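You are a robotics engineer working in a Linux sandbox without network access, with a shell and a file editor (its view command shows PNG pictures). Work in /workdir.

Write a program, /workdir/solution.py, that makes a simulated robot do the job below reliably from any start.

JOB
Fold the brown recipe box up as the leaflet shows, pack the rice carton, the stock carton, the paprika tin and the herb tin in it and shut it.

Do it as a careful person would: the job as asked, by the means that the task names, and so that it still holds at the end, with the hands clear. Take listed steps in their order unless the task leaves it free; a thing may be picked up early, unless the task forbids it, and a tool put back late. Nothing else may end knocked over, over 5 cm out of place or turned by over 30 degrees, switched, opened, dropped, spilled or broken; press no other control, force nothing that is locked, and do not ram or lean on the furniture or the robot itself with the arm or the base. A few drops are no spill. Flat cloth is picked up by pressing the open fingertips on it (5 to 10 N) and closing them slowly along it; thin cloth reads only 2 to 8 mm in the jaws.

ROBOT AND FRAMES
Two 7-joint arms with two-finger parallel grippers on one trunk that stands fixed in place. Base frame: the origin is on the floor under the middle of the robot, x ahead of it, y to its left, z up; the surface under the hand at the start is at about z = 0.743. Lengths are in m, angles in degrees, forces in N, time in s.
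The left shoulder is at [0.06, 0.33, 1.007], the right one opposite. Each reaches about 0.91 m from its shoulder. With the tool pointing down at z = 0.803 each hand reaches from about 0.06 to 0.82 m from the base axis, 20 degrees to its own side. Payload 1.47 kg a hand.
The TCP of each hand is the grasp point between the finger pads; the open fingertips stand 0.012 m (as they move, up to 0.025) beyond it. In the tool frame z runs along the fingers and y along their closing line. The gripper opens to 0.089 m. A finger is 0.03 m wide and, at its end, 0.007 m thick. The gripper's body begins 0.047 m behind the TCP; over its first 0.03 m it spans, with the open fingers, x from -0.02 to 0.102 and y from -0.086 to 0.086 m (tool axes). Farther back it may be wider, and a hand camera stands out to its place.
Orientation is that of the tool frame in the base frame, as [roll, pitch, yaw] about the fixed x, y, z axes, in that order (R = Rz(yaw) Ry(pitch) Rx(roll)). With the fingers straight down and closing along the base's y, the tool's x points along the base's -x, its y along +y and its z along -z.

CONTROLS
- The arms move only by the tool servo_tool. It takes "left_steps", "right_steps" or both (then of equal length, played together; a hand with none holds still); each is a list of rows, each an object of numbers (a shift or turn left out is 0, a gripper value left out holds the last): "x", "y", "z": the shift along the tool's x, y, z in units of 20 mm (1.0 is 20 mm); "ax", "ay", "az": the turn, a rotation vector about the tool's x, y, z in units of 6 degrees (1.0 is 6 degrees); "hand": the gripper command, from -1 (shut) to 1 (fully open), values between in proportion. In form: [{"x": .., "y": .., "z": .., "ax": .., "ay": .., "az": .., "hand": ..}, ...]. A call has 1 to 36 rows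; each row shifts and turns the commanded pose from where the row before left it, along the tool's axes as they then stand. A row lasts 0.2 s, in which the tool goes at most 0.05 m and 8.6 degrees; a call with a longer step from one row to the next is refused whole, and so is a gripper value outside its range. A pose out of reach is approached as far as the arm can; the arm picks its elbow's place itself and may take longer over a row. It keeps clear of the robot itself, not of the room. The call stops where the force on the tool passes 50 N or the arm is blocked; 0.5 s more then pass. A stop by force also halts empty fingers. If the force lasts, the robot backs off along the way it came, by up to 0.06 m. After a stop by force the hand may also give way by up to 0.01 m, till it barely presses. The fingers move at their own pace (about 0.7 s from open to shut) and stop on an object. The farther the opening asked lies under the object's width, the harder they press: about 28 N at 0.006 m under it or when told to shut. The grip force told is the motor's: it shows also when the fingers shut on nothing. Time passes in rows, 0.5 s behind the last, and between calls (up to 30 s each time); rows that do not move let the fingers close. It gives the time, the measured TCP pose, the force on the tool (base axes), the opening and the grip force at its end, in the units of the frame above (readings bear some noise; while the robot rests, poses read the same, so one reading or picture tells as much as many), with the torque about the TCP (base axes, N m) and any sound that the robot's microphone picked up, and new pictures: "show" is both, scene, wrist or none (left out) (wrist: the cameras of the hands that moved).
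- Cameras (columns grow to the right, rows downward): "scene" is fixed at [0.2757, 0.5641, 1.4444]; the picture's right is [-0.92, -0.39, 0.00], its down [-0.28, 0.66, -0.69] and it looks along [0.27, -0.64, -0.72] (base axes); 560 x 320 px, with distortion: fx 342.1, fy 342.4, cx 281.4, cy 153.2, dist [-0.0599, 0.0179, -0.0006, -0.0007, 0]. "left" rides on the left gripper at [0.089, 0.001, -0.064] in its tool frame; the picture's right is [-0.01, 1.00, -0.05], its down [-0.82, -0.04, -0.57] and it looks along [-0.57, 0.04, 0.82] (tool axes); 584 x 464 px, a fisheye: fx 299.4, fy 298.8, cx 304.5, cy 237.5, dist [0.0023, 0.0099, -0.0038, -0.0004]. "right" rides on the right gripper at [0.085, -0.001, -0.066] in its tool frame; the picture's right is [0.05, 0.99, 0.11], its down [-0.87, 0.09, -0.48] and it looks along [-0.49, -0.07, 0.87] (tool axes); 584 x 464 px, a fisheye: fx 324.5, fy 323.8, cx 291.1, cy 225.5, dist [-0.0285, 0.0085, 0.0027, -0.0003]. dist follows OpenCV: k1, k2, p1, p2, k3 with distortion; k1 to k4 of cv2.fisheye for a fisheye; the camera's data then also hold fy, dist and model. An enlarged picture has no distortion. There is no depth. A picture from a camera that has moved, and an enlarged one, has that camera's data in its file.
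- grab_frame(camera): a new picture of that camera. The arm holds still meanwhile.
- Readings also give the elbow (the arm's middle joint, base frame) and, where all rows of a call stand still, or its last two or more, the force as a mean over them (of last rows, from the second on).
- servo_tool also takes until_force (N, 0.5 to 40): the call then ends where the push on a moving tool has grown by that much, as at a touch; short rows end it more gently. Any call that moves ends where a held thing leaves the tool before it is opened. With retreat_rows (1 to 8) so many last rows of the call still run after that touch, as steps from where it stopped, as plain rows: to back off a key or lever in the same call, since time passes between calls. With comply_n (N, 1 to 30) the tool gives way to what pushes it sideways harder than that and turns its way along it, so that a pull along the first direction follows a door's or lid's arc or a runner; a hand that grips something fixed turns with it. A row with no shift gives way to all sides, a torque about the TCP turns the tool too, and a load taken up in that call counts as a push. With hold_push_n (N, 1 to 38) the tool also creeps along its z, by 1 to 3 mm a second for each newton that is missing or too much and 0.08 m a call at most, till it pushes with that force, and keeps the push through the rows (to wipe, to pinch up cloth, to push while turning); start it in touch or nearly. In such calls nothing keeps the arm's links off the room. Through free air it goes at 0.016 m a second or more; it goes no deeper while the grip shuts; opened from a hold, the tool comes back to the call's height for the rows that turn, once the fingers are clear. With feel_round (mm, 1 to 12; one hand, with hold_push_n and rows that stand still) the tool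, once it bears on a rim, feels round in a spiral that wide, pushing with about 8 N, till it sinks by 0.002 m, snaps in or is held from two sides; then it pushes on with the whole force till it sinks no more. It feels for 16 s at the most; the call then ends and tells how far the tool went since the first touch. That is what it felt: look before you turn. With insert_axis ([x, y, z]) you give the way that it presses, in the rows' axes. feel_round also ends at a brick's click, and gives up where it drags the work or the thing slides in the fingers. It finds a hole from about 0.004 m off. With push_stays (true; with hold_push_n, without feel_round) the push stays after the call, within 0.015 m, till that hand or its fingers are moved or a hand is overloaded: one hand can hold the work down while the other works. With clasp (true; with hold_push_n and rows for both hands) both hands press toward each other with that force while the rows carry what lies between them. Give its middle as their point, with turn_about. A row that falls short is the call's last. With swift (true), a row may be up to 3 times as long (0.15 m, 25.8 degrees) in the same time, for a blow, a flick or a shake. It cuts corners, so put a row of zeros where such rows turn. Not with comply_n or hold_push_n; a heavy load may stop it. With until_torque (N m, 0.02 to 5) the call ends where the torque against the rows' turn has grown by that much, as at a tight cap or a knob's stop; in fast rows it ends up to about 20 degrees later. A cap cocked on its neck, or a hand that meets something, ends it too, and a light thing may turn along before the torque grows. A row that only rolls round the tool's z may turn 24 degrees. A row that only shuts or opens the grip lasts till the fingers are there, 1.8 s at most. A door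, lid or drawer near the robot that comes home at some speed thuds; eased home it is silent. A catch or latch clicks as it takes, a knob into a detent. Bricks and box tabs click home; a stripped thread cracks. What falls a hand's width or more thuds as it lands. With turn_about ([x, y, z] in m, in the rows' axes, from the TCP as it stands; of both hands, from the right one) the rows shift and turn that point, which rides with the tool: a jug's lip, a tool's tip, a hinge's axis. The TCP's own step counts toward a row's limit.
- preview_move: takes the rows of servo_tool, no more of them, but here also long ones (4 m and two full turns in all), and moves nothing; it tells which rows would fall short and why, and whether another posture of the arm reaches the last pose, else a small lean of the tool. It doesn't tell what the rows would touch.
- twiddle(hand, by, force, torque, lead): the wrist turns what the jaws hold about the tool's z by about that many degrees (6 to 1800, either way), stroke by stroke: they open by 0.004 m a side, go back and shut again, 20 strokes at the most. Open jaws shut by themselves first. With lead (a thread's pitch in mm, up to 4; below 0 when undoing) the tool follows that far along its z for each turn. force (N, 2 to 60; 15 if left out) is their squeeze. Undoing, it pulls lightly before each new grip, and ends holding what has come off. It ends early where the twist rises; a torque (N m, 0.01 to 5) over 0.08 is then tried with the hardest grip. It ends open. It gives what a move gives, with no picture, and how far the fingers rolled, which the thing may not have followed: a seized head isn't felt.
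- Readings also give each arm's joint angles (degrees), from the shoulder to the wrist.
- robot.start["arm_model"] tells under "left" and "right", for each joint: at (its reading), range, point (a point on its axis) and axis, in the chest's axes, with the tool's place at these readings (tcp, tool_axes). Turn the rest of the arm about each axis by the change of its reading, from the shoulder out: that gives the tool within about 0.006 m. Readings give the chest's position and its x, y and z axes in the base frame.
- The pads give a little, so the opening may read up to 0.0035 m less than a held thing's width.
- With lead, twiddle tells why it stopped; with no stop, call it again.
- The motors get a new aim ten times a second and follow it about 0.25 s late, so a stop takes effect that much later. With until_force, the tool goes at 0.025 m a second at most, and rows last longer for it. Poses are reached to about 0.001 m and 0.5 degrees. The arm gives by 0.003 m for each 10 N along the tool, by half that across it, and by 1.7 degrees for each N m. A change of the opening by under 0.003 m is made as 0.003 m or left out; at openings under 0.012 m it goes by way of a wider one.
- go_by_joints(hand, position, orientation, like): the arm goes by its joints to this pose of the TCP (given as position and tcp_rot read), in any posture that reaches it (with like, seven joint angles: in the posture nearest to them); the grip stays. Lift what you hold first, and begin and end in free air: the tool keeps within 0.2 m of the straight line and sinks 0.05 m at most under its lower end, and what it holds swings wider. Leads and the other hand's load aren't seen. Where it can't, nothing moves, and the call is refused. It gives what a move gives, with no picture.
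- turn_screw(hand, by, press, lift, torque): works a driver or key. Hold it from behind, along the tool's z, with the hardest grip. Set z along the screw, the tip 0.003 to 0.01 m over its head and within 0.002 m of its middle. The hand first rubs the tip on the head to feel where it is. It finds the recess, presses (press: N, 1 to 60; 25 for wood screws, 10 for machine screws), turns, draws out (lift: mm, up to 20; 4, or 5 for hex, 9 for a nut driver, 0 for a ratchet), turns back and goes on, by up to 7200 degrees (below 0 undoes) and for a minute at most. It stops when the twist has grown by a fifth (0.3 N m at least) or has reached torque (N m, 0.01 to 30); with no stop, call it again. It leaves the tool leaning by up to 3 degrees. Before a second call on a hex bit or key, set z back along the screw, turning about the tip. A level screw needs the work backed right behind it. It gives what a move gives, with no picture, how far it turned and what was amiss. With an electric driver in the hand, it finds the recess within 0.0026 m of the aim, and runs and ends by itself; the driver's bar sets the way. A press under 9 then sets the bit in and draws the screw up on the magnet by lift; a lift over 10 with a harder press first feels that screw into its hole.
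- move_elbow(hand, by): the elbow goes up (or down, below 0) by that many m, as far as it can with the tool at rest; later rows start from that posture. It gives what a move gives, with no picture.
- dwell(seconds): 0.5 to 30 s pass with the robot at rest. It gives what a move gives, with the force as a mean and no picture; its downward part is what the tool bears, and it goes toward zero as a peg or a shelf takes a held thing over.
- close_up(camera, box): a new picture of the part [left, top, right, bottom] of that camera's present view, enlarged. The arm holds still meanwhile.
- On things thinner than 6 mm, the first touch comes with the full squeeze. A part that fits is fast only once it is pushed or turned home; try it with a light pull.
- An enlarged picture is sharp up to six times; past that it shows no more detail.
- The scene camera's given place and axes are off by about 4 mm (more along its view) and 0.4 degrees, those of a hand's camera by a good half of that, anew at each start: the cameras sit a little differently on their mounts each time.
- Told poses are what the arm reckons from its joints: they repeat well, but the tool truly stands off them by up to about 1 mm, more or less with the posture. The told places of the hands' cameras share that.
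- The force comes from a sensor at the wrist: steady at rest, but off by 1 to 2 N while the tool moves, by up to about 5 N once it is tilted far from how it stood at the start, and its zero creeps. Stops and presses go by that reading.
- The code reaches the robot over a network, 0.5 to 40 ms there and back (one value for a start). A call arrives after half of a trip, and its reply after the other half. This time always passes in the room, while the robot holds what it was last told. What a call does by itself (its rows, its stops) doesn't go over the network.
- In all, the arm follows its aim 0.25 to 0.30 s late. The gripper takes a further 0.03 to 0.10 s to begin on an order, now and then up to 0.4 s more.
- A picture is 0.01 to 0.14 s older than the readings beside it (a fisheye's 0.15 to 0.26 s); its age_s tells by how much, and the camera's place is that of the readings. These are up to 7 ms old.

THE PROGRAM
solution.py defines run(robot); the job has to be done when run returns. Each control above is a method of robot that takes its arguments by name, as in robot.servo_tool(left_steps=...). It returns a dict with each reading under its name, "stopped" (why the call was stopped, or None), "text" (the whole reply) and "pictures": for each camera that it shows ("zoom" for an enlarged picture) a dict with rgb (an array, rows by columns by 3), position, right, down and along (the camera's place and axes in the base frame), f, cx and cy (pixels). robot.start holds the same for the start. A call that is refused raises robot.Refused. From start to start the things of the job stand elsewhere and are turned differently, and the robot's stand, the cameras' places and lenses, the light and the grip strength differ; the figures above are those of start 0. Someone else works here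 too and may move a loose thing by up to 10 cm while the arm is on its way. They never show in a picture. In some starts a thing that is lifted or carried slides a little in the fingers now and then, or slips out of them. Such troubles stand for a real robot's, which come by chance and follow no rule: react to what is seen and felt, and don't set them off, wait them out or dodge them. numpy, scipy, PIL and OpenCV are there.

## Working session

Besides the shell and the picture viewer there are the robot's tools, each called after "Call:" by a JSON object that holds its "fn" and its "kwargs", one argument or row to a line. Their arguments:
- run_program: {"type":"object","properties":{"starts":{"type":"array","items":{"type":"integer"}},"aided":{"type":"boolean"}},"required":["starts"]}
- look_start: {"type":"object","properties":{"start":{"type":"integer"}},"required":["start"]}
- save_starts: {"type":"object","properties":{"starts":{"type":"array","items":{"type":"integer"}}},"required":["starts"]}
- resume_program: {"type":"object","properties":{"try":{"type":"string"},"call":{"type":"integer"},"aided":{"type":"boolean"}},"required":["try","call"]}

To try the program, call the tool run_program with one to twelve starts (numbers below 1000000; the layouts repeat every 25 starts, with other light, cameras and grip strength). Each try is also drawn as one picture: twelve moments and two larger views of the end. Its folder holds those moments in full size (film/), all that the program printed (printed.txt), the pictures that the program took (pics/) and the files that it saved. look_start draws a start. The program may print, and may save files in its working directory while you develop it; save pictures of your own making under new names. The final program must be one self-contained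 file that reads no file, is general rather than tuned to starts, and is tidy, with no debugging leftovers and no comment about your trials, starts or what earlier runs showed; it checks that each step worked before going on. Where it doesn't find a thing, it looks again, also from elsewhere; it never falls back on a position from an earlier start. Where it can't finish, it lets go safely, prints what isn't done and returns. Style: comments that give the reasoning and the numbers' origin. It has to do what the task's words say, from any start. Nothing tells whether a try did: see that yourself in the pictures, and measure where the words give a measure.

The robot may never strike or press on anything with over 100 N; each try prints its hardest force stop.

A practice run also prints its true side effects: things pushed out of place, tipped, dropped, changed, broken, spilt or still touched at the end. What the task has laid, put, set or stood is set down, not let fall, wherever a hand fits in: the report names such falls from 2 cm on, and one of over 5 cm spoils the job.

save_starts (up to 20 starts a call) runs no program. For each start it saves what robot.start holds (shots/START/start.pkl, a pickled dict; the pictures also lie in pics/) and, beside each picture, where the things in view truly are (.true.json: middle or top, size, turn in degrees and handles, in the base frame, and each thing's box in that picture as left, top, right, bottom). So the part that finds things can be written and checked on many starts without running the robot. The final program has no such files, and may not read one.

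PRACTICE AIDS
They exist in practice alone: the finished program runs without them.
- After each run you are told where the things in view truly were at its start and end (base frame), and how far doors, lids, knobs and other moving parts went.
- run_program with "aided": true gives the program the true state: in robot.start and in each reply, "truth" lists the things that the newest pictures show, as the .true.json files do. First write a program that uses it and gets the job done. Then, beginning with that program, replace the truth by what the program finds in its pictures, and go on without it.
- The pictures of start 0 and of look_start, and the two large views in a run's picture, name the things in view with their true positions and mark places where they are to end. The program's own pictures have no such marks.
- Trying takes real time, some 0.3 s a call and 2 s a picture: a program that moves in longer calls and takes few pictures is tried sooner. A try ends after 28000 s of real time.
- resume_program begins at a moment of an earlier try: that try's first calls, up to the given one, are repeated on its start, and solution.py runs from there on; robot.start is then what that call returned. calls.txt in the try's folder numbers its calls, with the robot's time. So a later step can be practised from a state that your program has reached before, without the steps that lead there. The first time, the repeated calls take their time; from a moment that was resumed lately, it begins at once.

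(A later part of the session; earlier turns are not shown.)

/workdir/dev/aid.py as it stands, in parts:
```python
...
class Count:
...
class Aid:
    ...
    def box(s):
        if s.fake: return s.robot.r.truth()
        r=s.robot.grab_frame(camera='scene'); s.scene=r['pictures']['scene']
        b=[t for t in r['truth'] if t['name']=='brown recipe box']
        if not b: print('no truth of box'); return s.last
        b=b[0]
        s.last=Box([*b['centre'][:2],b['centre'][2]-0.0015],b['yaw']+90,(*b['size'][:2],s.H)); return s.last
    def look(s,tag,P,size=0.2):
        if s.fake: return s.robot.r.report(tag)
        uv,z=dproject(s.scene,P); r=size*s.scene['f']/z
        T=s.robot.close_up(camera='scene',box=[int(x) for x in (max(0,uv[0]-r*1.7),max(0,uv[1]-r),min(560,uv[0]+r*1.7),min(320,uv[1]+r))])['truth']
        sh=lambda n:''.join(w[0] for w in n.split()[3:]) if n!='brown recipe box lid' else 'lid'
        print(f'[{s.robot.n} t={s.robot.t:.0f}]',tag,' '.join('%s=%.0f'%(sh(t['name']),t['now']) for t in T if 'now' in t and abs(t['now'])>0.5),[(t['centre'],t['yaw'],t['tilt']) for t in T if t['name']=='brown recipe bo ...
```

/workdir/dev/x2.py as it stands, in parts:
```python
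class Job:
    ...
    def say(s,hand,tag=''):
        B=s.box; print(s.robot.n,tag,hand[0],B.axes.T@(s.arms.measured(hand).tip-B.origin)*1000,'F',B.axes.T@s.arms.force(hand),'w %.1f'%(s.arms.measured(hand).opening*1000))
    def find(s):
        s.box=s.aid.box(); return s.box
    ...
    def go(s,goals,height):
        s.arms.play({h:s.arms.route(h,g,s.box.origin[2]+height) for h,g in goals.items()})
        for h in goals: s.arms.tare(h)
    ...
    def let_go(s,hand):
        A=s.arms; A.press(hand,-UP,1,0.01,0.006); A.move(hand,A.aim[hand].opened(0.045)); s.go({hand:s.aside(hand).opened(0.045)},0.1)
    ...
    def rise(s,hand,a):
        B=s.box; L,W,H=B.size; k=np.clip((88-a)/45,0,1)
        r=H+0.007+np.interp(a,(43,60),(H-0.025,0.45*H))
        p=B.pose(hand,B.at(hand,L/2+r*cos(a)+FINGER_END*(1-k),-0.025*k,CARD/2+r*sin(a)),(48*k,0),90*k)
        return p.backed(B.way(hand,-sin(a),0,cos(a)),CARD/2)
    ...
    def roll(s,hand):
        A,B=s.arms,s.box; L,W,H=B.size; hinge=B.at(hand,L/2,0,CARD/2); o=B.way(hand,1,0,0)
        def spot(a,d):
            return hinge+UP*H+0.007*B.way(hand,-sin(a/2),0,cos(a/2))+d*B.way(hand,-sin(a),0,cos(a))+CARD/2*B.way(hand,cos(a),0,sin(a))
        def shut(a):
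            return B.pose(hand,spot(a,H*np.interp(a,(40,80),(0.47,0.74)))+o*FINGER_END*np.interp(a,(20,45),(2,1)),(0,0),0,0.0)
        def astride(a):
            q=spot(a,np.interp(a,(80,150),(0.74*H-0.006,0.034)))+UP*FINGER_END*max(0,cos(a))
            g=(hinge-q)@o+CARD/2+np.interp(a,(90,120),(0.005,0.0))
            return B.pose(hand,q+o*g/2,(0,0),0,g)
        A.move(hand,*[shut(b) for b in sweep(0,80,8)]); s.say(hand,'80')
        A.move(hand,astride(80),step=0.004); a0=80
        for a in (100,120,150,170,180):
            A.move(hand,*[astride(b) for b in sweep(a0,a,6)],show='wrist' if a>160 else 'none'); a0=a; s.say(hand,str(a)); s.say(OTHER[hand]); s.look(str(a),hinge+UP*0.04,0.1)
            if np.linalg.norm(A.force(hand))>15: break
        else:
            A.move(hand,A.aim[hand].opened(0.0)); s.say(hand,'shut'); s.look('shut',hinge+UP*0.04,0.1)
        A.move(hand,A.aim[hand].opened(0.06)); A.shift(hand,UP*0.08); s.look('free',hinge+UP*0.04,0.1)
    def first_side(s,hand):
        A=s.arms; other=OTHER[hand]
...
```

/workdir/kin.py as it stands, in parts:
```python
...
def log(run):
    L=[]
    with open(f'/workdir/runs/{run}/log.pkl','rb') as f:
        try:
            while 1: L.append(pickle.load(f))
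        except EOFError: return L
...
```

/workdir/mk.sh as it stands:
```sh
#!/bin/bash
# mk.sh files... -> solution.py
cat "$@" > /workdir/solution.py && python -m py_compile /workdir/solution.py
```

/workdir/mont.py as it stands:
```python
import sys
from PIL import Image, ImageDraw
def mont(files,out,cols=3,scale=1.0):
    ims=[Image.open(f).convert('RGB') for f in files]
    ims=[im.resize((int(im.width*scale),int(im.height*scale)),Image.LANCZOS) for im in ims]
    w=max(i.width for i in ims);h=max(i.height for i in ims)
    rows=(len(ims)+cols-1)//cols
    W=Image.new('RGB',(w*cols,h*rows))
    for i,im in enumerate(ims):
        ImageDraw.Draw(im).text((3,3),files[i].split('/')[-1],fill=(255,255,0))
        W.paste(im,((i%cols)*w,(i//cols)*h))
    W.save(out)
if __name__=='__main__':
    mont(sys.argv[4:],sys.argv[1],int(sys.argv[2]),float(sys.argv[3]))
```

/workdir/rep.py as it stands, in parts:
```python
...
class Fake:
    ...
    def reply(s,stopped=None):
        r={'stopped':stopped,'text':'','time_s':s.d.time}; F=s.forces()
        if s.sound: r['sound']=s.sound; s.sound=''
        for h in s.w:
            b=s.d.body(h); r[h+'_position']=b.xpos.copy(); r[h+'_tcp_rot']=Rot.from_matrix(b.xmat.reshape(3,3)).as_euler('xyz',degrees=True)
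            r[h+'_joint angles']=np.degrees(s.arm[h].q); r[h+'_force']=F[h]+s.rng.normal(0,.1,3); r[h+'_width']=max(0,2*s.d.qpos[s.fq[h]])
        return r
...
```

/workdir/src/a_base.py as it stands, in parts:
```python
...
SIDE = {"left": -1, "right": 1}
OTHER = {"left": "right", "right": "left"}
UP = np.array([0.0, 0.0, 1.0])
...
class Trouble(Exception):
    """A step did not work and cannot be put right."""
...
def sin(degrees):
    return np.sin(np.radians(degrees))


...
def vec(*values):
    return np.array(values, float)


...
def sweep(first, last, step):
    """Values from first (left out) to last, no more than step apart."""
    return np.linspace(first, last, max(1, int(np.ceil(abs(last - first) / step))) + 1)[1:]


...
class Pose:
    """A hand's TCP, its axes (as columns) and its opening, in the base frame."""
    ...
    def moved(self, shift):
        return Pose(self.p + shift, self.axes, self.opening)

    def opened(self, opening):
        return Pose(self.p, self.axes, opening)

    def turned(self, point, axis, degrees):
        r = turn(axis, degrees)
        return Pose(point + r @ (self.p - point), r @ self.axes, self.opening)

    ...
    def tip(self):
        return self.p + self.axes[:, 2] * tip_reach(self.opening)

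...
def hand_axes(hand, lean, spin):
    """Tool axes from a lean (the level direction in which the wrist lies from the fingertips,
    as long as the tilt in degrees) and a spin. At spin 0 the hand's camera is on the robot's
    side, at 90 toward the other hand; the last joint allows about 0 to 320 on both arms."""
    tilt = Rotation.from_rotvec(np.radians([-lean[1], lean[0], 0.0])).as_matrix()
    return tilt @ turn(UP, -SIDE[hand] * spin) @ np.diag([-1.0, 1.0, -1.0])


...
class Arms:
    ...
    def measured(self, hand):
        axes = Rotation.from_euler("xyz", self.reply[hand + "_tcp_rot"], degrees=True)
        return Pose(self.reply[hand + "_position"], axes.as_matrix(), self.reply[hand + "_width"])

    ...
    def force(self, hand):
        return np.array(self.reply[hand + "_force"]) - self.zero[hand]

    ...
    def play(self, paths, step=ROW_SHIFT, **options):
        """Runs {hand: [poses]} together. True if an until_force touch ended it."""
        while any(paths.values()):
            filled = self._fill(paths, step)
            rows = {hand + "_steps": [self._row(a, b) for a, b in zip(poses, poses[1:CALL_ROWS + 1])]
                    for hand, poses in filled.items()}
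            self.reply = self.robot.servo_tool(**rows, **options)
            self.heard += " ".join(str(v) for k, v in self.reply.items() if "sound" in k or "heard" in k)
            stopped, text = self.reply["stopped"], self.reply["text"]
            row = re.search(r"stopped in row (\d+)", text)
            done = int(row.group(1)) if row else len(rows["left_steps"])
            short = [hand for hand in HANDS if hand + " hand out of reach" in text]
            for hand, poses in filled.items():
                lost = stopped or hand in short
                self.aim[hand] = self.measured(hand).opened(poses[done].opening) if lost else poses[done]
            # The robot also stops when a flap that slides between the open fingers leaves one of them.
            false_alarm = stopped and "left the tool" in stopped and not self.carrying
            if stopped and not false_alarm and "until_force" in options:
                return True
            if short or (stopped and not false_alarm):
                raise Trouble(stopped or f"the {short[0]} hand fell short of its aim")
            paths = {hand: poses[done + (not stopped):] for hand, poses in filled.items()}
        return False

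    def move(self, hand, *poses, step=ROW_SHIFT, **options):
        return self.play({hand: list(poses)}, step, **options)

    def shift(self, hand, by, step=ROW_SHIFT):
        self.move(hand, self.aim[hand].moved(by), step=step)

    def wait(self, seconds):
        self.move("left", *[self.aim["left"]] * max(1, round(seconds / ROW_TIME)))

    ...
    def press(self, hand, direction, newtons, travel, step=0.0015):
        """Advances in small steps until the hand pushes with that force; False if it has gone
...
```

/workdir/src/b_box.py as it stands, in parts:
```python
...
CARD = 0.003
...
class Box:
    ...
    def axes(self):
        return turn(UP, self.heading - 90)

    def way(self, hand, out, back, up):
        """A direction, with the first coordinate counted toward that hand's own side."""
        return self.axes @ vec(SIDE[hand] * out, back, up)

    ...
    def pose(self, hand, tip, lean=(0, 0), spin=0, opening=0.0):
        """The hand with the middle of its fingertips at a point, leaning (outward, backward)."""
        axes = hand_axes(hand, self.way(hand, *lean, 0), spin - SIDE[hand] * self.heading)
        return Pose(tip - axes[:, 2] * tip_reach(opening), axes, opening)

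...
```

Call:
{"fn": "resume_program", "kwargs": {
  "try": "023_start24",
  "call": 124,
  "aided": true
}}

```text
start 24: the program crashed; ended at 395 s after 51 calls; force stops 0; side effects: gift stock on the floor; picture: runs/030_start24/film.png
truly, at the start (base frame, m): brown recipe box middle [0.54, -0.01, 0.74], turned -92.0 degrees; rice carton middle [0.478, 0.331, 0.754], turned -102.0 degrees; brown recipe box inside top [0.544, -0.01, 0.742], turned -92.0 degrees; stock carton middle [0.523, -0.268, 0.751], turned -84.0 degrees; paprika tin middle [0.677, 0.293, 0.753], turned -62.0 degrees; herb tin middle [0.773, -0.233, 0.753], turned -84.0 degrees; brown recipe box right front ear middle [0.437, -0.138, 0.74], turned to -0.0 degrees (shut 90.0, open 0.0); brown recipe box right outer wall middle [0.536, -0.146, 0.74], turned to 0.0 degrees (shut 90.0, open 0.0); brown recipe box right wall top middle [0.534, -0.181, 0.74], turned to 0.0 degrees (shut 90.0, open 0.0); brown recipe box front wall middle [0.44, -0.006, 0.74], turned to 0.0 degrees (shut 90.0, open 0.0); brown recipe box right inner wall middle [0.533, -0.215, 0.74], turned to 0.0 degrees (shut 90.0, open 0.0); brown recipe box right back ear middle [0.634, -0.144, 0.74], turned to 0.0 degrees (shut 90.0, open 0.0); brown recipe box left front ear middle [0.445, 0.125, 0.74], turned to -0.0 degrees (shut 90.0, open 0.0); brown recipe box back wall middle [0.64, -0.013, 0.74], turned to -0.0 degrees (shut 90.0, open 0.0); brown recipe box left inner wall middle [0.546, 0.196, 0.74], turned to 0.0 degrees (shut 90.0, open 0.0); brown recipe box left wall top middle [0.545, 0.161, 0.74], turned to 0.0 degrees (shut 90.0, open 0.0)
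truly, at the end (base frame, m): brown recipe box middle [0.524, -0.165, 0.74], turned -84.0 degrees; rice carton middle [0.478, 0.331, 0.754], turned -102.0 degrees; brown recipe box inside top [0.528, -0.164, 0.742], turned -84.0 degrees; paprika tin middle [0.677, 0.293, 0.753], turned -62.0 degrees; herb tin middle [0.773, -0.233, 0.753], turned -84.0 degrees; brown recipe box front wall middle [0.445, -0.173, 0.77], turned to 70.6 degrees (shut 90.0, open 0.0); brown recipe box left front ear middle [0.463, -0.066, 0.779], turned to 82.5 degrees (shut 90.0, open 0.0); brown recipe box right front ear middle [0.485, -0.274, 0.779], turned to 82.8 degrees (shut 90.0, open 0.0); brown recipe box right back ear middle [0.584, -0.271, 0.778], turned to 69.4 degrees (shut 90.0, open 0.0); brown recipe box left outer wall middle [0.51, -0.037, 0.761], turned to 41.0 degrees (shut 90.0, open 0.0); brown recipe box lid middle [0.629, -0.154, 0.865], turned to -0.7 degrees (shut 90.0, open 0.0); brown recipe box left wall top middle [0.507, -0.011, 0.784], turned to 1.2 degrees (shut 90.0, open 0.0); brown recipe box back wall middle [0.601, -0.157, 0.771], turned to 73.6 degrees (shut 90.0, open 0.0); brown recipe box right lid wing middle [0.642, -0.27, 0.866], turned to -1.3 degrees (shut 90.0, open 0.0); brown recipe box right outer wall middle [0.538, -0.3, 0.74], turned to -0.0 degrees (shut 90.0, open 0.0); brown recipe box left back ear middle [0.561, -0.049, 0.778], turned to 70.3 degrees (shut 90.0, open 0.0)
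truly, parts that move: brown recipe box right front ear turns from 90 (shut) to 0 (open) degrees: -0 at the start, -0 to 163.9 on the way, 82.8 at the end; brown recipe box right outer wall turns from 90 (shut) to 0 (open) degrees: 0 at the start, 0 to 1.6 on the way, -0 at the end; brown recipe box right wall top turns from 90 (shut) to 0 (open) degrees: 0 at the start, 0 to 0.1 on the way, 0.1 at the end; brown recipe box front wall turns from 90 (shut) to 0 (open) degrees: 0 at the start, -4.7 to 119.3 on the way, 70.6 at the end; brown recipe box right inner wall turns from 90 (shut) to 0 (open) degrees: 0 at the start, 0 to 0 on the way, 0 at the end; brown recipe box right back ear turns from 90 (shut) to 0 (open) degrees: 0 at the start, -0.6 to 139 on the way, 69.4 at the end; brown recipe box left front ear turns from 90 (shut) to 0 (open) degrees: -0 at the start, -0 to 162.5 on the way, 82.5 at the end; brown recipe box back wall turns from 90 (shut) to 0 (open) degrees: -0 at the start, -0.9 to 134.5 on the way, 73.6 at the end
 w 12.0
[33 t=369] 100 liw=1 lfe=83 lbe=70 bw=74 lwt=1 low=42 fw=71 lid=-1 llw=3 rfe=83 [([0.522, -0.158, 0.74], -84.0, 0)]
34 120 l [-84.5   0.6  49.9] F [ 0.3 -0.3 -0.1] w 39.6
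34  r [113.2   1.8  41.6] F [-0.  -0.3  0.1] w 12.0
[35 t=370] 120 liw=1 lfe=83 lbe=70 lwt=1 bw=74 low=42 fw=71 lid=-1 llw=3 rfe=83 [([0.522, -0.158, 0.74], -84.0, 0)]
36 150 l [-92.4   0.3  36.8] F [ 0.2 -0.4 -0.2] w 26.4
36  r [113.2   1.8  41.6] F [-0.  -0.2  0.2] w 12.0
[37 t=372] 150 liw=1 lfe=83 lbe=70 bw=74 lwt=1 low=42 fw=71 lid=-1 llw=3 rfe=83 [([0.522, -0.158, 0.74], -84.0, 0)]
38 170 l [-97.4   1.1  30.9] F [ 0.2 -0.6  0.1] w 15.6
38  r [113.1   1.8  41.6] F [-0.  -0.2  0.1] w 12.0
[39 t=374] 170 liw=1 lfe=83 lbe=70 bw=74 fw=71 low=42 lwt=1 lid=-1 llw=3 rfe=83 [([0.522, -0.158, 0.74], -84.0, 0)]
40 180 l [-100.1    0.3   30.1] F [ 0.1 -0.6 -0.3] w 10.4
40  r [113.1   1.8  41.6] F [-0.  -0.1  0.3] w 12.0
[41 t=375] 180 liw=1 lfe=83 lbe=70 bw=74 fw=71 low=41 lwt=1 lid=-1 llw=3 rfe=83 [([0.522, -0.158, 0.74], -84.0, 0)]
42 shut l [-100.     0.3   30.7] F [ 0.1 -0.5 -0.1] w 0.0
[43 t=376] shut liw=1 lfe=83 lbe=70 bw=74 fw=71 low=41 lwt=1 lid=-1 llw=3 rfe=83 [([0.522, -0.158, 0.74], -84.0, 0)]
[46 t=378] free lfe=82 lbe=70 low=41 bw=74 fw=71 liw=1 lwt=1 lid=-1 llw=3 rfe=83 [([0.524, -0.165, 0.74], -84.0, 0)]
   # 51 ['left hand out of reach, approached as far as the arm can: row 4 (row 4: the arm would meet the other arm; short by 0.012 m and 0.0 degrees)'] [] [58.8, 30.8, -8.7, 100.3, 5.5, 43.1, 143.3] [34.4, 5.1, -19.4, 128.7, 0.6, 47.7, -76.8]
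Traceback (most recent call last):
  File "solution.py", line 493, in run
    J.grip('left'); J.lift_side('right',90); J.roll('right'); J.let_go('left')
    ~~~~~~^^^^^^^^
  File "solution.py", line 422, in grip
    s.go({hand:p.moved(B.way(hand,0,-0.008,0)).opened(0.045)},0.1)
    ~~~~^^^^^^^^^^^^^^^^^^^^^^^^^^^^^^^^^^^^^^^^^^^^^^^^^^^^^^^^^^
  File "solution.py", line 370, in go
    s.arms.play({h:s.arms.route(h,g,s.box.origin[2]+height) for h,g in goals.items()})
    ~~~~~~~~~~~^^^^^^^^^^^^^^^^^^^^^^^^^^^^^^^^^^^^^^^^^^^^^^^^^^^^^^^^^^^^^^^^^^^^^^^
  File "solution.py", line 180, in play
    raise Trouble(stopped or f"the {short[0]} hand fell short of its aim")
<run_path>.Trouble: the left hand fell short of its aim
```

```bash
cd /workdir && head -n 12 runs/030_start24/printed.txt | cut -c1-170; python - <<'E'
import kin,numpy as np
np.set_printoptions(precision=3,suppress=True,linewidth=200)
for n,k,kw,r in kin.log('030_start24')[:22]:
    print(n,len(kw.get('left_steps',[])),np.array(r['left_position']),np.array(r['left_force']),np.array(r['right_position']),np.array(r['right_force']),r['right_width'])
E
```

```text
13 set r [ 43.5 -68.9  33. ] F [ 0.6 -0.4  9.2] w 3.2
14 up l [-117.9   -0.1   99.4] F [-0.5 -0.6  0.1] w 0.0
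[15 t=343] up liw=5 fw=90 lwt=6 rfe=83 low=86 lbe=88 lfe=89 llw=3 rbe=70 [([0.509, -0.003, 0.74], -86.0, 0)]
23 brace r [112.5   3.3  55.5] F [ 0.1 -0.   6. ] w 58.4
26 pressed r [113.3   2.2  46.3] F [ 1.1 -0.5  9.2] w 14.0
[27 t=358] pressed liw=1 rbe=70 rfe=82 lwt=1 rlw=-1 low=40 lfe=88 [([0.51, -0.004, 0.74], -86.0, 0)]
   # 30 ['heard: thud'] ['heard'] [35.4, 19.2, -3.8, 114.2, 1.1, 46.7, -144.9] [53.3, 23.4, -29.6, 118.8, 17.1, 42.2, 98.6]
30 80 l [-59.7   0.2  78.3] F [-0.  -0.5 -0.1] w 0.0
32 100 l [-84.5   0.2  62.8] F [ 0.3 -0.4  0.1] w 47.6
32  r [113.2   1.8  41.6] F [-0.  -0.2  0.2] w 12.0
[33 t=369] 100 liw=1 lfe=83 lbe=70 bw=74 lwt=1 low=42 fw=71 lid=-1 llw=3 rfe=83 [([0.522, -0.158, 0.74], -84.0, 0)]
34 120 l [-84.5   0.6  49.9] F [ 0.3 -0.3 -0.1] w 39.6
3 5 [0.465 0.28  0.788] [0.5 0.2 0.2] [ 0.444 -0.051  0.796] [-1.4 -1.3  7.4] 0.0027
4 1 [0.465 0.28  0.787] [0.4 0.1 0.4] [ 0.443 -0.051  0.796] [-0.2 -0.3  0.3] 0.0027
5 1 [0.465 0.28  0.787] [0.2 0.  0.5] [ 0.443 -0.051  0.796] [-0.4 -0.2  0.3] 0.0027
6 1 [0.465 0.28  0.787] [0.4 0.  0.4] [ 0.443 -0.051  0.796] [-0.1  0.1  0.2] 0.0027
7 1 [0.465 0.28  0.787] [0.5 0.1 0.2] [ 0.443 -0.051  0.797] [-0.1  0.1  0.3] 0.0027
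8 1 [0.465 0.28  0.787] [0.4 0.2 0.5] [ 0.443 -0.051  0.797] [-0.1  0.2  0.3] 0.0027
9 1 [0.465 0.28  0.787] [ 0.3 -0.1  0.3] [ 0.443 -0.051  0.797] [-0.1 -0.1  0.3] 0.0027
10 1 [0.465 0.28  0.787] [ 0.5 -0.1  0.3] [ 0.443 -0.051  0.797] [0.  0.1 0.3] 0.0027
11 9 [0.465 0.28  0.787] [0.4 0.3 0.4] [ 0.482 -0.049  0.868] [-0.6 -0.2  0.8] 0.0027
12 2 [0.469 0.225 0.767] [0.8 0.9 0. ] [ 0.482 -0.049  0.867] [-0.7 -0.8  1. ] 0.0027
13 10 [0.469 0.225 0.767] [0.  0.7 0.3] [ 0.443 -0.051  0.796] [-1.6 -1.8  7.9] 0.0032
14 21 [0.501 0.115 0.862] [-0.1  0.7  0.3] [ 0.444 -0.051  0.796] [-1.3 -1.5  7.7] 0.0032
16 16 [0.47  0.208 0.815] [0.4 0.  0.3] [ 0.443 -0.051  0.796] [-1.5 -1.7  8.6] 0.0027
17 1 [0.47  0.208 0.816] [0.2 0.1 0.6] [ 0.442 -0.052  0.796] [-0.3  0.2  0.2] 0.0027
18 1 [0.47  0.208 0.815] [0.5 0.1 0.3] [ 0.443 -0.052  0.796] [-0.4  0.1  0.1] 0.0027
19 1 [0.47  0.208 0.815] [0.4 0.1 0.2] [ 0.443 -0.052  0.796] [ 0.   0.  -0.1] 0.0448
20 2 [0.47  0.208 0.815] [0.4 0.  0.3] [ 0.443 -0.053  0.867] [ 0.   0.1 -0.2] 0.0448
22 5 [0.47  0.208 0.815] [0.4 0.1 0.4] [ 0.52  -0.117  0.83 ] [ 0.  -0.1 -0.1] 0.0888
23 11 [0.47  0.208 0.815] [0.4 0.5 0.4] [ 0.522 -0.116  0.815] [ 0.  -0.2  5.9] 0.0584
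24 1 [0.47  0.208 0.816] [0.3 0.3 0.4] [ 0.52  -0.117  0.811] [ 0.  -0.7  4.5] 0.0136
25 1 [0.47  0.208 0.816] [0.4 0.2 0.4] [ 0.521 -0.117  0.81 ] [-0.1 -0.9  6.7] 0.014
26 1 [0.47  0.208 0.816] [0.3 0.2 0.3] [ 0.521 -0.117  0.81 ] [-0.4 -1.2  9.1] 0.014
```

```bash
cd /workdir
python - <<'E'
s=open('dev/x2.py').read()
s+='''    def clamp(s,hand):
        A,B=s.arms,s.find(); L,W,H=B.size
        at=lambda out,z,g:B.pose(hand,B.at(hand,L/2-0.0035+out,0.005,z),(0,0),0,g)
        s.go({hand:at(0.015,0.027,0.04)},0.1)
        A.move(hand,at(0.004,0.027,0.016),step=0.002); A.move(hand,at(0,0.027,0.0),step=0.002); A.wait(0.6); s.say(hand,'clamp')
        for z in (0.02,0.012,0.005):
            A.move(hand,at(0,z,0),step=0.003,show='wrist'); s.say(hand,'z'); s.look('clamp',B.at(hand,L/2,0,0.04),0.12)
    def under_side(s,hand):
        A,B=s.arms,s.find(); L,W,H=B.size; other=OTHER[hand]; o=B.way(hand,1,0,0); low=s.rise(hand,14)
        s.go({hand:low.moved(o*0.035+UP*0.02)},0.1)
        level=A.measured(other).opened(0.0)
        A.move(other,level.turned(B.at(other,L/2,0,0),B.axes[:,1],SIDE[other]*4).moved(UP*0.02),step=0.005); s.look('lifted',B.origin,0.2)
        A.move(hand,low.moved(o*0.025),low)
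        A.move(other,level,step=0.005); A.press(other,-UP,10,0.008,0.004); s.say(other,'set')
        A.move(hand,*[s.rise(hand,b) for b in sweep(14,90,6)]); s.say(hand,'up'); s.look('up',B.at(hand,L/2,0,0.04),0.1)
'''
s=s.replace("r=H+0.007+np.interp(a,(43,60),(H-0.025,0.45*H))","r=H+0.007+np.interp(a,(20,60),(H-0.013,0.45*H))").replace("-0.025*k,CARD/2+r*sin(a)","-0.045*k,CARD/2+r*sin(a)")
s=s.replace("        A.move(hand,A.aim[hand].opened(0.06)); A.shift(hand,UP*0.08); s.look('free',hinge+UP*0.04,0.1)\n","")
s=s.replace("if np.linalg.norm(A.force(hand))>15: break","if np.linalg.norm(A.force(hand))>20: raise Trouble('jam')").replace(" s.say(OTHER[hand]);","")
open('dev/x2.py','w').write(s)
s=open('src/a_base.py').read()
s=s.replace('''" ".join(str(v) for k, v in self.reply.items() if "sound" in k or "heard" in k)''','''str(self.reply.get("heard", ""))''')
open('src/a_base.py','w').write(s)
E
cat > dev/r4.py <<'E'
def run(robot):
    robot=Count(robot); J=Job(robot); A=J.arms
    A.aim['right']=A.aim['right'].opened(0.0).moved(-UP*0.003); A.zero['right']=np.array(A.reply['right_force'])-UP*8
    A.shift('left',J.box.way('left',0.0,-0.05,0))
    J.clamp('left'); J.let_go('right'); J.under_side('right'); J.roll('right')
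    J.let_go('left'); J.under_side('left'); J.roll('left'); J.let_go('left'); J.let_go('right'); J.look('end',J.box.origin,0.15)
E
./mk.sh src/a_base.py src/b_box.py dev/aid.py dev/x2.py dev/r4.py
```

```text
(no output)
```

Call:
{"fn": "resume_program", "kwargs": {
  "try": "023_start24",
  "call": 124,
  "aided": true
}}

```text
start 24: the program crashed; ended at 367 s after 32 calls; force stops 0; side effects: gift box left front ear is still touched; gift box left back ear is still touched; gift box right roll is still touched; gift box right inner is still touched; picture: runs/031_start24/film.png
truly, at the start (base frame, m): brown recipe box middle [0.54, -0.01, 0.74], turned -92.0 degrees; rice carton middle [0.478, 0.331, 0.754], turned -102.0 degrees; brown recipe box inside top [0.544, -0.01, 0.742], turned -92.0 degrees; stock carton middle [0.523, -0.268, 0.751], turned -84.0 degrees; paprika tin middle [0.677, 0.293, 0.753], turned -62.0 degrees; herb tin middle [0.773, -0.233, 0.753], turned -84.0 degrees; brown recipe box right front ear middle [0.437, -0.138, 0.74], turned to -0.0 degrees (shut 90.0, open 0.0); brown recipe box right outer wall middle [0.536, -0.146, 0.74], turned to 0.0 degrees (shut 90.0, open 0.0); brown recipe box right wall top middle [0.534, -0.181, 0.74], turned to 0.0 degrees (shut 90.0, open 0.0); brown recipe box front wall middle [0.44, -0.006, 0.74], turned to 0.0 degrees (shut 90.0, open 0.0); brown recipe box right inner wall middle [0.533, -0.215, 0.74], turned to 0.0 degrees (shut 90.0, open 0.0); brown recipe box right back ear middle [0.634, -0.144, 0.74], turned to 0.0 degrees (shut 90.0, open 0.0); brown recipe box left front ear middle [0.445, 0.125, 0.74], turned to -0.0 degrees (shut 90.0, open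 0.0); brown recipe box back wall middle [0.64, -0.013, 0.74], turned to -0.0 degrees (shut 90.0, open 0.0); brown recipe box left inner wall middle [0.546, 0.196, 0.74], turned to 0.0 degrees (shut 90.0, open 0.0); brown recipe box left wall top middle [0.545, 0.161, 0.74], turned to 0.0 degrees (shut 90.0, open 0.0)
truly, at the end (base frame, m): brown recipe box middle [0.511, -0.005, 0.74], turned -86.0 degrees; rice carton middle [0.478, 0.331, 0.754], turned -102.0 degrees; brown recipe box inside top [0.516, -0.005, 0.742], turned -86.0 degrees; stock carton middle [0.52, -0.242, 0.751], turned -83.0 degrees; paprika tin middle [0.677, 0.293, 0.753], turned -62.0 degrees; herb tin middle [0.773, -0.233, 0.753], turned -84.0 degrees; brown recipe box right wall top middle [0.518, -0.105, 0.804], turned to 75.0 degrees (shut 90.0, open 0.0); brown recipe box right inner wall middle [0.516, -0.072, 0.799], turned to 26.3 degrees (shut 90.0, open 0.0); brown recipe box left back ear middle [0.547, 0.097, 0.774], turned to 90.5 degrees (shut 90.0, open 0.0); brown recipe box left front ear middle [0.468, 0.093, 0.77], turned to 90.5 degrees (shut 90.0, open 0.0); brown recipe box left outer wall middle [0.503, 0.13, 0.741], turned to 0.8 degrees (shut 90.0, open 0.0); brown recipe box right outer wall middle [0.518, -0.109, 0.772], turned to 90.5 degrees (shut 90.0, open 0.0); brown recipe box right front ear middle [0.481, -0.108, 0.77], turned to 91.5 degrees (shut 90.0, open 0.0); brown recipe box right back ear middle [0.56, -0.1, 0.774], turned to 95.8 degrees (shut 90.0, open 0.0); brown recipe box left wall top middle [0.501, 0.165, 0.741], turned to 0.1 degrees (shut 90.0, open 0.0); brown recipe box right lid wing middle [0.604, -0.117, 0.871], turned to 0.0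 degrees (shut 90.0, open 0.0)
truly, parts that move: brown recipe box right front ear turns from 90 (shut) to 0 (open) degrees: -0 at the start, -0 to 91.5 on the way, 91.5 at the end; brown recipe box right outer wall turns from 90 (shut) to 0 (open) degrees: 0 at the start, 0 to 90.5 on the way, 90.5 at the end; brown recipe box right wall top turns from 90 (shut) to 0 (open) degrees: 0 at the start, 0 to 75 on the way, 75 at the end; brown recipe box front wall turns from 90 (shut) to 0 (open) degrees: 0 at the start, 0 to 92 on the way, 91.2 at the end; brown recipe box right inner wall turns from 90 (shut) to 0 (open) degrees: 0 at the start, 0 to 26.3 on the way, 26.3 at the end; brown recipe box right back ear turns from 90 (shut) to 0 (open) degrees: 0 at the start, 0 to 95.8 on the way, 95.8 at the end; brown recipe box left front ear turns from 90 (shut) to 0 (open) degrees: -0 at the start, -0 to 92.5 on the way, 90.5 at the end; brown recipe box back wall turns from 90 (shut) to 0 (open) degrees: -0 at the start, -0 to 82.3 on the way, 81.7 at the end
7 clamp l [-100.9    5.9   26.8] F [-0.7  1.8  1.8] w 3.2
8 z l [-98.6   5.6  26.7] F [-1.2 -2.9 12.6] w 3.2
[9 t=335] clamp lbe=92 lfe=92 fw=90 rfe=83 bw=70 llw=3 [([0.51, -0.003, 0.74], -86.0, 0)]
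10 z l [-97.6   5.7  22.5] F [-2.6 -7.3 21.5] w 3.2
[11 t=337] clamp lbe=92 lfe=92 fw=92 rfe=83 bw=74 llw=3 [([0.509, -0.003, 0.74], -86.0, 0)]
12 z l [-97.4   5.4  16.1] F [-3.  -8.  23.4] w 3.2
[13 t=338] clamp lbe=92 lfe=92 fw=92 rfe=83 bw=80 llw=3 rbe=70 [([0.509, -0.004, 0.74], -87.0, 0)]
[21 t=351] lifted lbe=90 lfe=90 low=1 bw=82 fw=92 llw=3 [([0.509, -0.006, 0.766], -87.0, 3)]
24 set l [-97.6   5.   14. ] F [-1.4 -2.5  8.7] w 3.2
25 up r [120.1  -0.3  99.3] F [1.  0.5 0.3] w 0.0
[26 t=359] up riw=5 lbe=90 lfe=90 low=1 rwt=6 row=86 rbe=89 rfe=90 [([0.51, -0.007, 0.74], -87.0, 0)]
27 80 r [61.8 -0.7 80.4] F [1.8 0.7 2.2] w 0.0
29 100 r [84.3 -0.7 66.7] F [-0.9 -1.4  6.2] w 48.4
[30 t=366] 100 riw=21 rwt=75 lbe=90 lfe=90 low=1 row=87 rfe=90 rbe=89 [([0.51, -0.007, 0.74], -87.0, 0)]
31 120 r [89.7  2.1 62.5] F [ 7.3 -5.5 22.7] w 43.2
[32 t=367] 120 rwt=75 riw=26 lbe=90 lfe=90 low=1 row=90 rfe=92 rbe=96 [([0.511, -0.005, 0.74], -86.0, 0)]
Traceback (most recent call last):
  File "solution.py", line 506, in run
    J.clamp('left'); J.let_go('right'); J.under_side('right'); J.roll('right')
                                                               ~~~~~~^^^^^^^^^
  File "solution.py", line 477, in roll
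    if np.linalg.norm(A.force(hand))>20: raise Trouble('jam')
                                         ^^^^^^^^^^^^^^^^^^^^
<run_path>.Trouble: jam
```

```bash
cd /workdir && python - <<'E'
s=open('dev/x2.py').read()
s=s.replace('''        for z in (0.02,0.012,0.005):
            A.move(hand,at(0,z,0),step=0.003,show='wrist'); s.say(hand,'z'); s.look('clamp',B.at(hand,L/2,0,0.04),0.12)
''','''        A.move(hand,at(0,-0.006,0),step=0.003,show='wrist'); s.say(hand,'z')
        A.move(hand,at(0,A.measured(hand).tip[2]-B.origin[2],0)); s.say(hand,'z'); s.look('clamp',B.at(hand,L/2,0,0.04),0.12)
''')
s=s.replace("if np.linalg.norm(A.force(hand))>20: raise Trouble('jam')","""if np.linalg.norm(A.force(hand))>15:
                for i in range(4): A.shift(OTHER[hand],UP*0.002); s.say(hand,'eased'); s.say(OTHER[hand])
                if np.linalg.norm(A.force(hand))>15: raise Trouble('jam')""").replace("show='wrist' if a>160 else 'none'","show='wrist'")
open('dev/x2.py','w').write(s)
E
./mk.sh src/a_base.py src/b_box.py dev/aid.py dev/x2.py dev/r4.py
```

```text
(no output)
```

Call:
{"fn": "resume_program", "kwargs": {
  "try": "023_start24",
  "call": 124,
  "aided": true
}}

```text
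start 24: the program crashed; ended at 408 s after 67 calls; force stops 0; side effects: gift box right front ear is still touched; gift box left side is still touched; gift box left inner is still touched; picture: runs/032_start24/film.png
truly, at the start (base frame, m): brown recipe box middle [0.54, -0.01, 0.74], turned -92.0 degrees; rice carton middle [0.478, 0.331, 0.754], turned -102.0 degrees; brown recipe box inside top [0.544, -0.01, 0.742], turned -92.0 degrees; stock carton middle [0.523, -0.268, 0.751], turned -84.0 degrees; paprika tin middle [0.677, 0.293, 0.753], turned -62.0 degrees; herb tin middle [0.773, -0.233, 0.753], turned -84.0 degrees; brown recipe box right front ear middle [0.437, -0.138, 0.74], turned to -0.0 degrees (shut 90.0, open 0.0); brown recipe box right outer wall middle [0.536, -0.146, 0.74], turned to 0.0 degrees (shut 90.0, open 0.0); brown recipe box right wall top middle [0.534, -0.181, 0.74], turned to 0.0 degrees (shut 90.0, open 0.0); brown recipe box front wall middle [0.44, -0.006, 0.74], turned to 0.0 degrees (shut 90.0, open 0.0); brown recipe box right inner wall middle [0.533, -0.215, 0.74], turned to 0.0 degrees (shut 90.0, open 0.0); brown recipe box right back ear middle [0.634, -0.144, 0.74], turned to 0.0 degrees (shut 90.0, open 0.0); brown recipe box left front ear middle [0.445, 0.125, 0.74], turned to -0.0 degrees (shut 90.0, open 0.0); brown recipe box back wall middle [0.64, -0.013, 0.74], turned to -0.0 degrees (shut 90.0, open 0.0); brown recipe box left inner wall middle [0.546, 0.196, 0.74], turned to 0.0 degrees (shut 90.0, open 0.0); brown recipe box left wall top middle [0.545, 0.161, 0.74], turned to 0.0 degrees (shut 90.0, open 0.0)
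truly, at the end (base frame, m): brown recipe box middle [0.512, -0.006, 0.74], turned -87.0 degrees; rice carton middle [0.478, 0.331, 0.754], turned -102.0 degrees; brown recipe box inside top [0.516, -0.005, 0.742], turned -87.0 degrees; stock carton middle [0.521, -0.243, 0.751], turned -83.0 degrees; paprika tin middle [0.677, 0.293, 0.753], turned -62.0 degrees; herb tin middle [0.773, -0.233, 0.753], turned -84.0 degrees; brown recipe box left inner wall middle [0.508, 0.067, 0.802], turned to 97.3 degrees (shut 90.0, open 0.0); brown recipe box left wall top middle [0.506, 0.098, 0.807], turned to 7.6 degrees (shut 90.0, open 0.0); brown recipe box right front ear middle [0.48, -0.108, 0.771], turned to 90.7 degrees (shut 90.0, open 0.0); brown recipe box left outer wall middle [0.506, 0.098, 0.772], turned to 90.4 degrees (shut 90.0, open 0.0); brown recipe box right back ear middle [0.569, -0.114, 0.778], turned to 69.7 degrees (shut 90.0, open 0.0); brown recipe box right outer wall middle [0.52, -0.141, 0.741], turned to 0.8 degrees (shut 90.0, open 0.0); brown recipe box left front ear middle [0.469, 0.093, 0.771], turned to 90.7 degrees (shut 90.0, open 0.0); brown recipe box left back ear middle [0.555, 0.098, 0.779], turned to 90.7 degrees (shut 90.0, open 0.0); brown recipe box right wall top middle [0.522, -0.176, 0.743], turned to 33.8 degrees (shut 90.0, open 0.0); brown recipe box right inner wall middle [0.523, -0.204, 0.763], turned to -0.0 degrees (shut 90.0, open 0.0)
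truly, parts that move: brown recipe box right front ear turns from 90 (shut) to 0 (open) degrees: -0 at the start, -0 to 90.8 on the way, 90.7 at the end; brown recipe box right outer wall turns from 90 (shut) to 0 (open) degrees: 0 at the start, 0 to 9 on the way, 0.8 at the end; brown recipe box right wall top turns from 90 (shut) to 0 (open) degrees: 0 at the start, 0 to 33.9 on the way, 33.8 at the end; brown recipe box front wall turns from 90 (shut) to 0 (open) degrees: 0 at the start, 0 to 92 on the way, 91.4 at the end; brown recipe box right inner wall turns from 90 (shut) to 0 (open) degrees: 0 at the start, 0 to 8.5 on the way, -0 at the end; brown recipe box right back ear turns from 90 (shut) to 0 (open) degrees: 0 at the start, 0 to 69.9 on the way, 69.7 at the end; brown recipe box left front ear turns from 90 (shut) to 0 (open) degrees: -0 at the start, -0 to 91.9 on the way, 90.7 at the end; brown recipe box back wall turns from 90 (shut) to 0 (open) degrees: -0 at the start, -0 to 89.7 on the way, 72.6 at the end
2 51.2] F [0.6 0.3 1.9] w 39.6
[30 t=368] 120 lbe=90 lfe=90 low=1 rfe=85 rbe=70 rwt=34 [([0.511, -0.003, 0.74], -86.0, 0)]
31 150 r [93.1 -0.8 37. ] F [-0.6 -0.3  0.7] w 26.0
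[32 t=369] 150 lbe=90 lfe=90 low=1 rfe=88 rbe=70 rwt=34 [([0.511, -0.003, 0.74], -86.0, 0)]
33 170 r [98.8 -1.2 31.7] F [-0.7 -0.1  0.5] w 15.6
[34 t=371] 170 lbe=90 lfe=90 rfe=88 low=1 rbe=70 rwt=34 [([0.511, -0.003, 0.74], -86.0, 0)]
35 180 r [101.2  -0.9  31.4] F [-0.7 -0.1  0.3] w 9.2
[36 t=372] 180 lbe=90 lfe=90 rfe=88 low=1 rbe=70 rwt=34 [([0.511, -0.003, 0.74], -86.0, 0)]
37 shut r [101.6  -0.5  31.3] F [0.6 1.  0.5] w 3.2
[38 t=373] shut lbe=90 lfe=90 rfe=90 low=1 rbe=70 rwt=34 [([0.511, -0.003, 0.74], -86.0, 0)]
[51 t=387] lifted rfe=89 rbe=70 row=3 rwt=34 fw=83 bw=74 [([0.507, -0.004, 0.757], -85.0, 9)]
55 set r [101.   -1.2  31.5] F [ 0.7 -2.5 10.1] w 3.2
56 up l [-119.1    0.4   98.3] F [-0.9 -0.9 -0.3] w 0.0
[57 t=396] up liw=5 rfe=90 lwt=6 rbe=70 row=1 rwt=34 low=85 lbe=88 lfe=90 [([0.512, -0.004, 0.74], -87.0, 0)]
58 80 l [-60.5   1.1  79.4] F [-2.5 -0.9  3.1] w 0.0
60 100 l [-81.5   0.2  68. ] F [ 2.1 -3.6  8.5] w 49.2
[61 t=403] 100 liw=84 lwt=13 rfe=91 rbe=70 low=89 row=1 lfe=90 lbe=89 rwt=34 [([0.512, -0.006, 0.74], -87.0, 0)]
62 120 l [-80.1   0.9  64. ] F [-2.  -9.7 25.3] w 42.8
[63 t=405] 120 liw=93 lwt=8 rfe=91 rbe=70 low=90 row=1 lfe=90 lbe=91 rwt=34 [([0.512, -0.006, 0.74], -87.0, 0)]
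64 eased l [-80.4   0.9  63.4] F [-0.8 -8.3 23.2] w 42.8
64  r [102.5  -0.6  30.7] F [0.1 2.3 3.4] w 2.7
65 eased l [-80.4   0.9  63. ] F [-0.4 -8.2 22.9] w 42.8
65  r [102.5  -0.8  31. ] F [-0.2  2.6  0.4] w 2.7
66 eased l [-80.7   0.9  62.6] F [ 0.  -8.4 23. ] w 42.8
66  r [102.5  -1.6  32.2] F [-0.1  2.5 -1.7] w 2.7
67 eased l [-81.3   1.2  61.3] F [ 0.4 -6.3 18.6] w 42.3
67  r [102.5  -2.2  33. ] F [-0.5  0.8 -2.9] w 2.7
Traceback (most recent call last):
  File "solution.py", line 509, in run
    J.let_go('left'); J.under_side('left'); J.roll('left'); J.let_go('left'); J.let_go('right'); J.look('end',J.box.origin,0.15)
                                            ~~~~~~^^^^^^^^
  File "solution.py", line 479, in roll
    if np.linalg.norm(A.force(hand))>15: raise Trouble('jam')
                                         ^^^^^^^^^^^^^^^^^^^^
<run_path>.Trouble: jam
```

```bash
cd /workdir && head -n 9 runs/032_start24/printed.txt | cut -c1-170;  python - <<'E'
import kin,numpy as np
np.set_printoptions(precision=3,suppress=True,linewidth=200)
for n,k,kw,r in kin.log('032_start24')[9:19]:
    print(n,len(kw.get('left_steps',[])),np.array(r['left_position']),np.array(r['left_force']),np.array(r['right_position']),np.array(r['right_force']),r['right_width'])
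E
R=runs/032_start24/pics; Z=($(ls $R/*zoom.png)); W=($(ls $R/*left.png)); python mont.py v/a.png 2 0.9 ${W[0]} ${Z[1]}
```

```text
7 clamp l [-100.9    5.6   26.6] F [-0.5  0.6  2.3] w 3.2
8 z l [-97.7   6.7   5.7] F [-2.9 -6.5 23.6] w 3.2
9 z l [-99.8   5.5   6. ] F [0.3 1.  2.3] w 3.2
[10 t=338] clamp lbe=90 lfe=90 fw=91 rfe=83 bw=89 llw=3 rbe=70 [([0.509, -0.004, 0.741], -87.0, 0)]
[18 t=351] lifted lbe=90 lfe=90 bw=89 llw=3 fw=92 [([0.511, -0.003, 0.765], -86.0, 3)]
22 set l [-99.7   6.8   5.6] F [-1.6 -2.1  9.6] w 3.2
23 up r [119.8  -0.8 100. ] F [-0.3 -0.3  0.4] w 0.0
[24 t=360] up lbe=90 lfe=90 low=1 rfe=83 rbe=70 bw=90 llw=3 [([0.511, -0.003, 0.74], -86.0, 0)]
25 80 r [61.7 -0.5 79.3] F [-0.5 -0.3  0.7] w 0.0
13 1 [0.507 0.097 0.768] [-0.6 -0.3  3. ] [ 0.443 -0.052  0.797] [-0.1 -0.1  0.2] 0.0448
14 27 [0.508 0.098 0.768] [-0.4  0.2  2.5] [ 0.492 -0.206  0.883] [ 0.  -0.1 -0.1] 0.0448
16 10 [0.508 0.098 0.768] [ 0.1 -0.2  1. ] [ 0.484 -0.284  0.79 ] [ 0.  -0.6 -0.4] 0.0
17 5 [0.508 0.1   0.787] [0.1 0.  0.1] [ 0.483 -0.284  0.79 ] [-0.3 -0.1 -0.1] 0.0
19 2 [0.508 0.1   0.787] [0.  0.1 0.1] [ 0.484 -0.251  0.777] [-0.1 -3.5 14.3] 0.0
20 5 [0.508 0.098 0.769] [-0.2  0.7  3.8] [ 0.484 -0.251  0.777] [ 0.4 -2.4 14.2] 0.0
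21 1 [0.509 0.097 0.769] [-2.   1.6  8.2] [ 0.484 -0.251  0.777] [ 0.3 -2.2 14.3] 0.0
22 1 [0.509 0.097 0.769] [-2.   1.2  9.8] [ 0.484 -0.25   0.777] [ 0.3 -2.  14.2] 0.0
23 21 [0.51  0.097 0.768] [-0.5  0.1  7.8] [ 0.517 -0.123  0.863] [-0.3 -0.3  0. ] 0.0
25 10 [0.51  0.097 0.768] [-0.3  0.2  7.2] [ 0.513 -0.065  0.842] [-0.3 -0.1  0.3] 0.0
```

View /workdir/v/a.png

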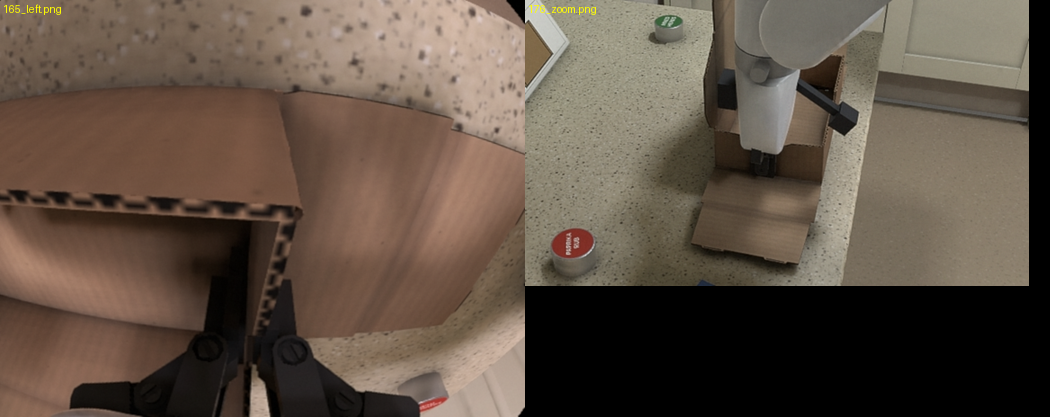

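```bash
cd /workdir && cat > dev/r4.py <<'E'
def run(robot):
    robot=Count(robot); J=Job(robot); A=J.arms
    A.aim['left']=A.aim['left'].opened(0.0)
    z=J.box.origin[2]
    p=Pose(vec(0.521,-0.269,z+0.03),hand_axes('right',(0,0),83),0.07)
    J.go({'right':p},0.08); A.move('right',p.opened(0.036)); J.say('right','stock'); q=p.opened(0.036).moved(vec(0.12,-0.05,0))
    J.go({'right':q},0.03); A.move('right',q.opened(0.07)); A.shift('right',UP*0.08)
    J.under_side('right'); J.roll('right')
    J.let_go('left'); J.under_side('left'); J.roll('left'); J.let_go('left'); J.let_go('right'); J.look('end',J.box.origin,0.15)
E
./mk.sh src/a_base.py src/b_box.py dev/aid.py dev/x2.py dev/r4.py
```

```text
(no output)
```

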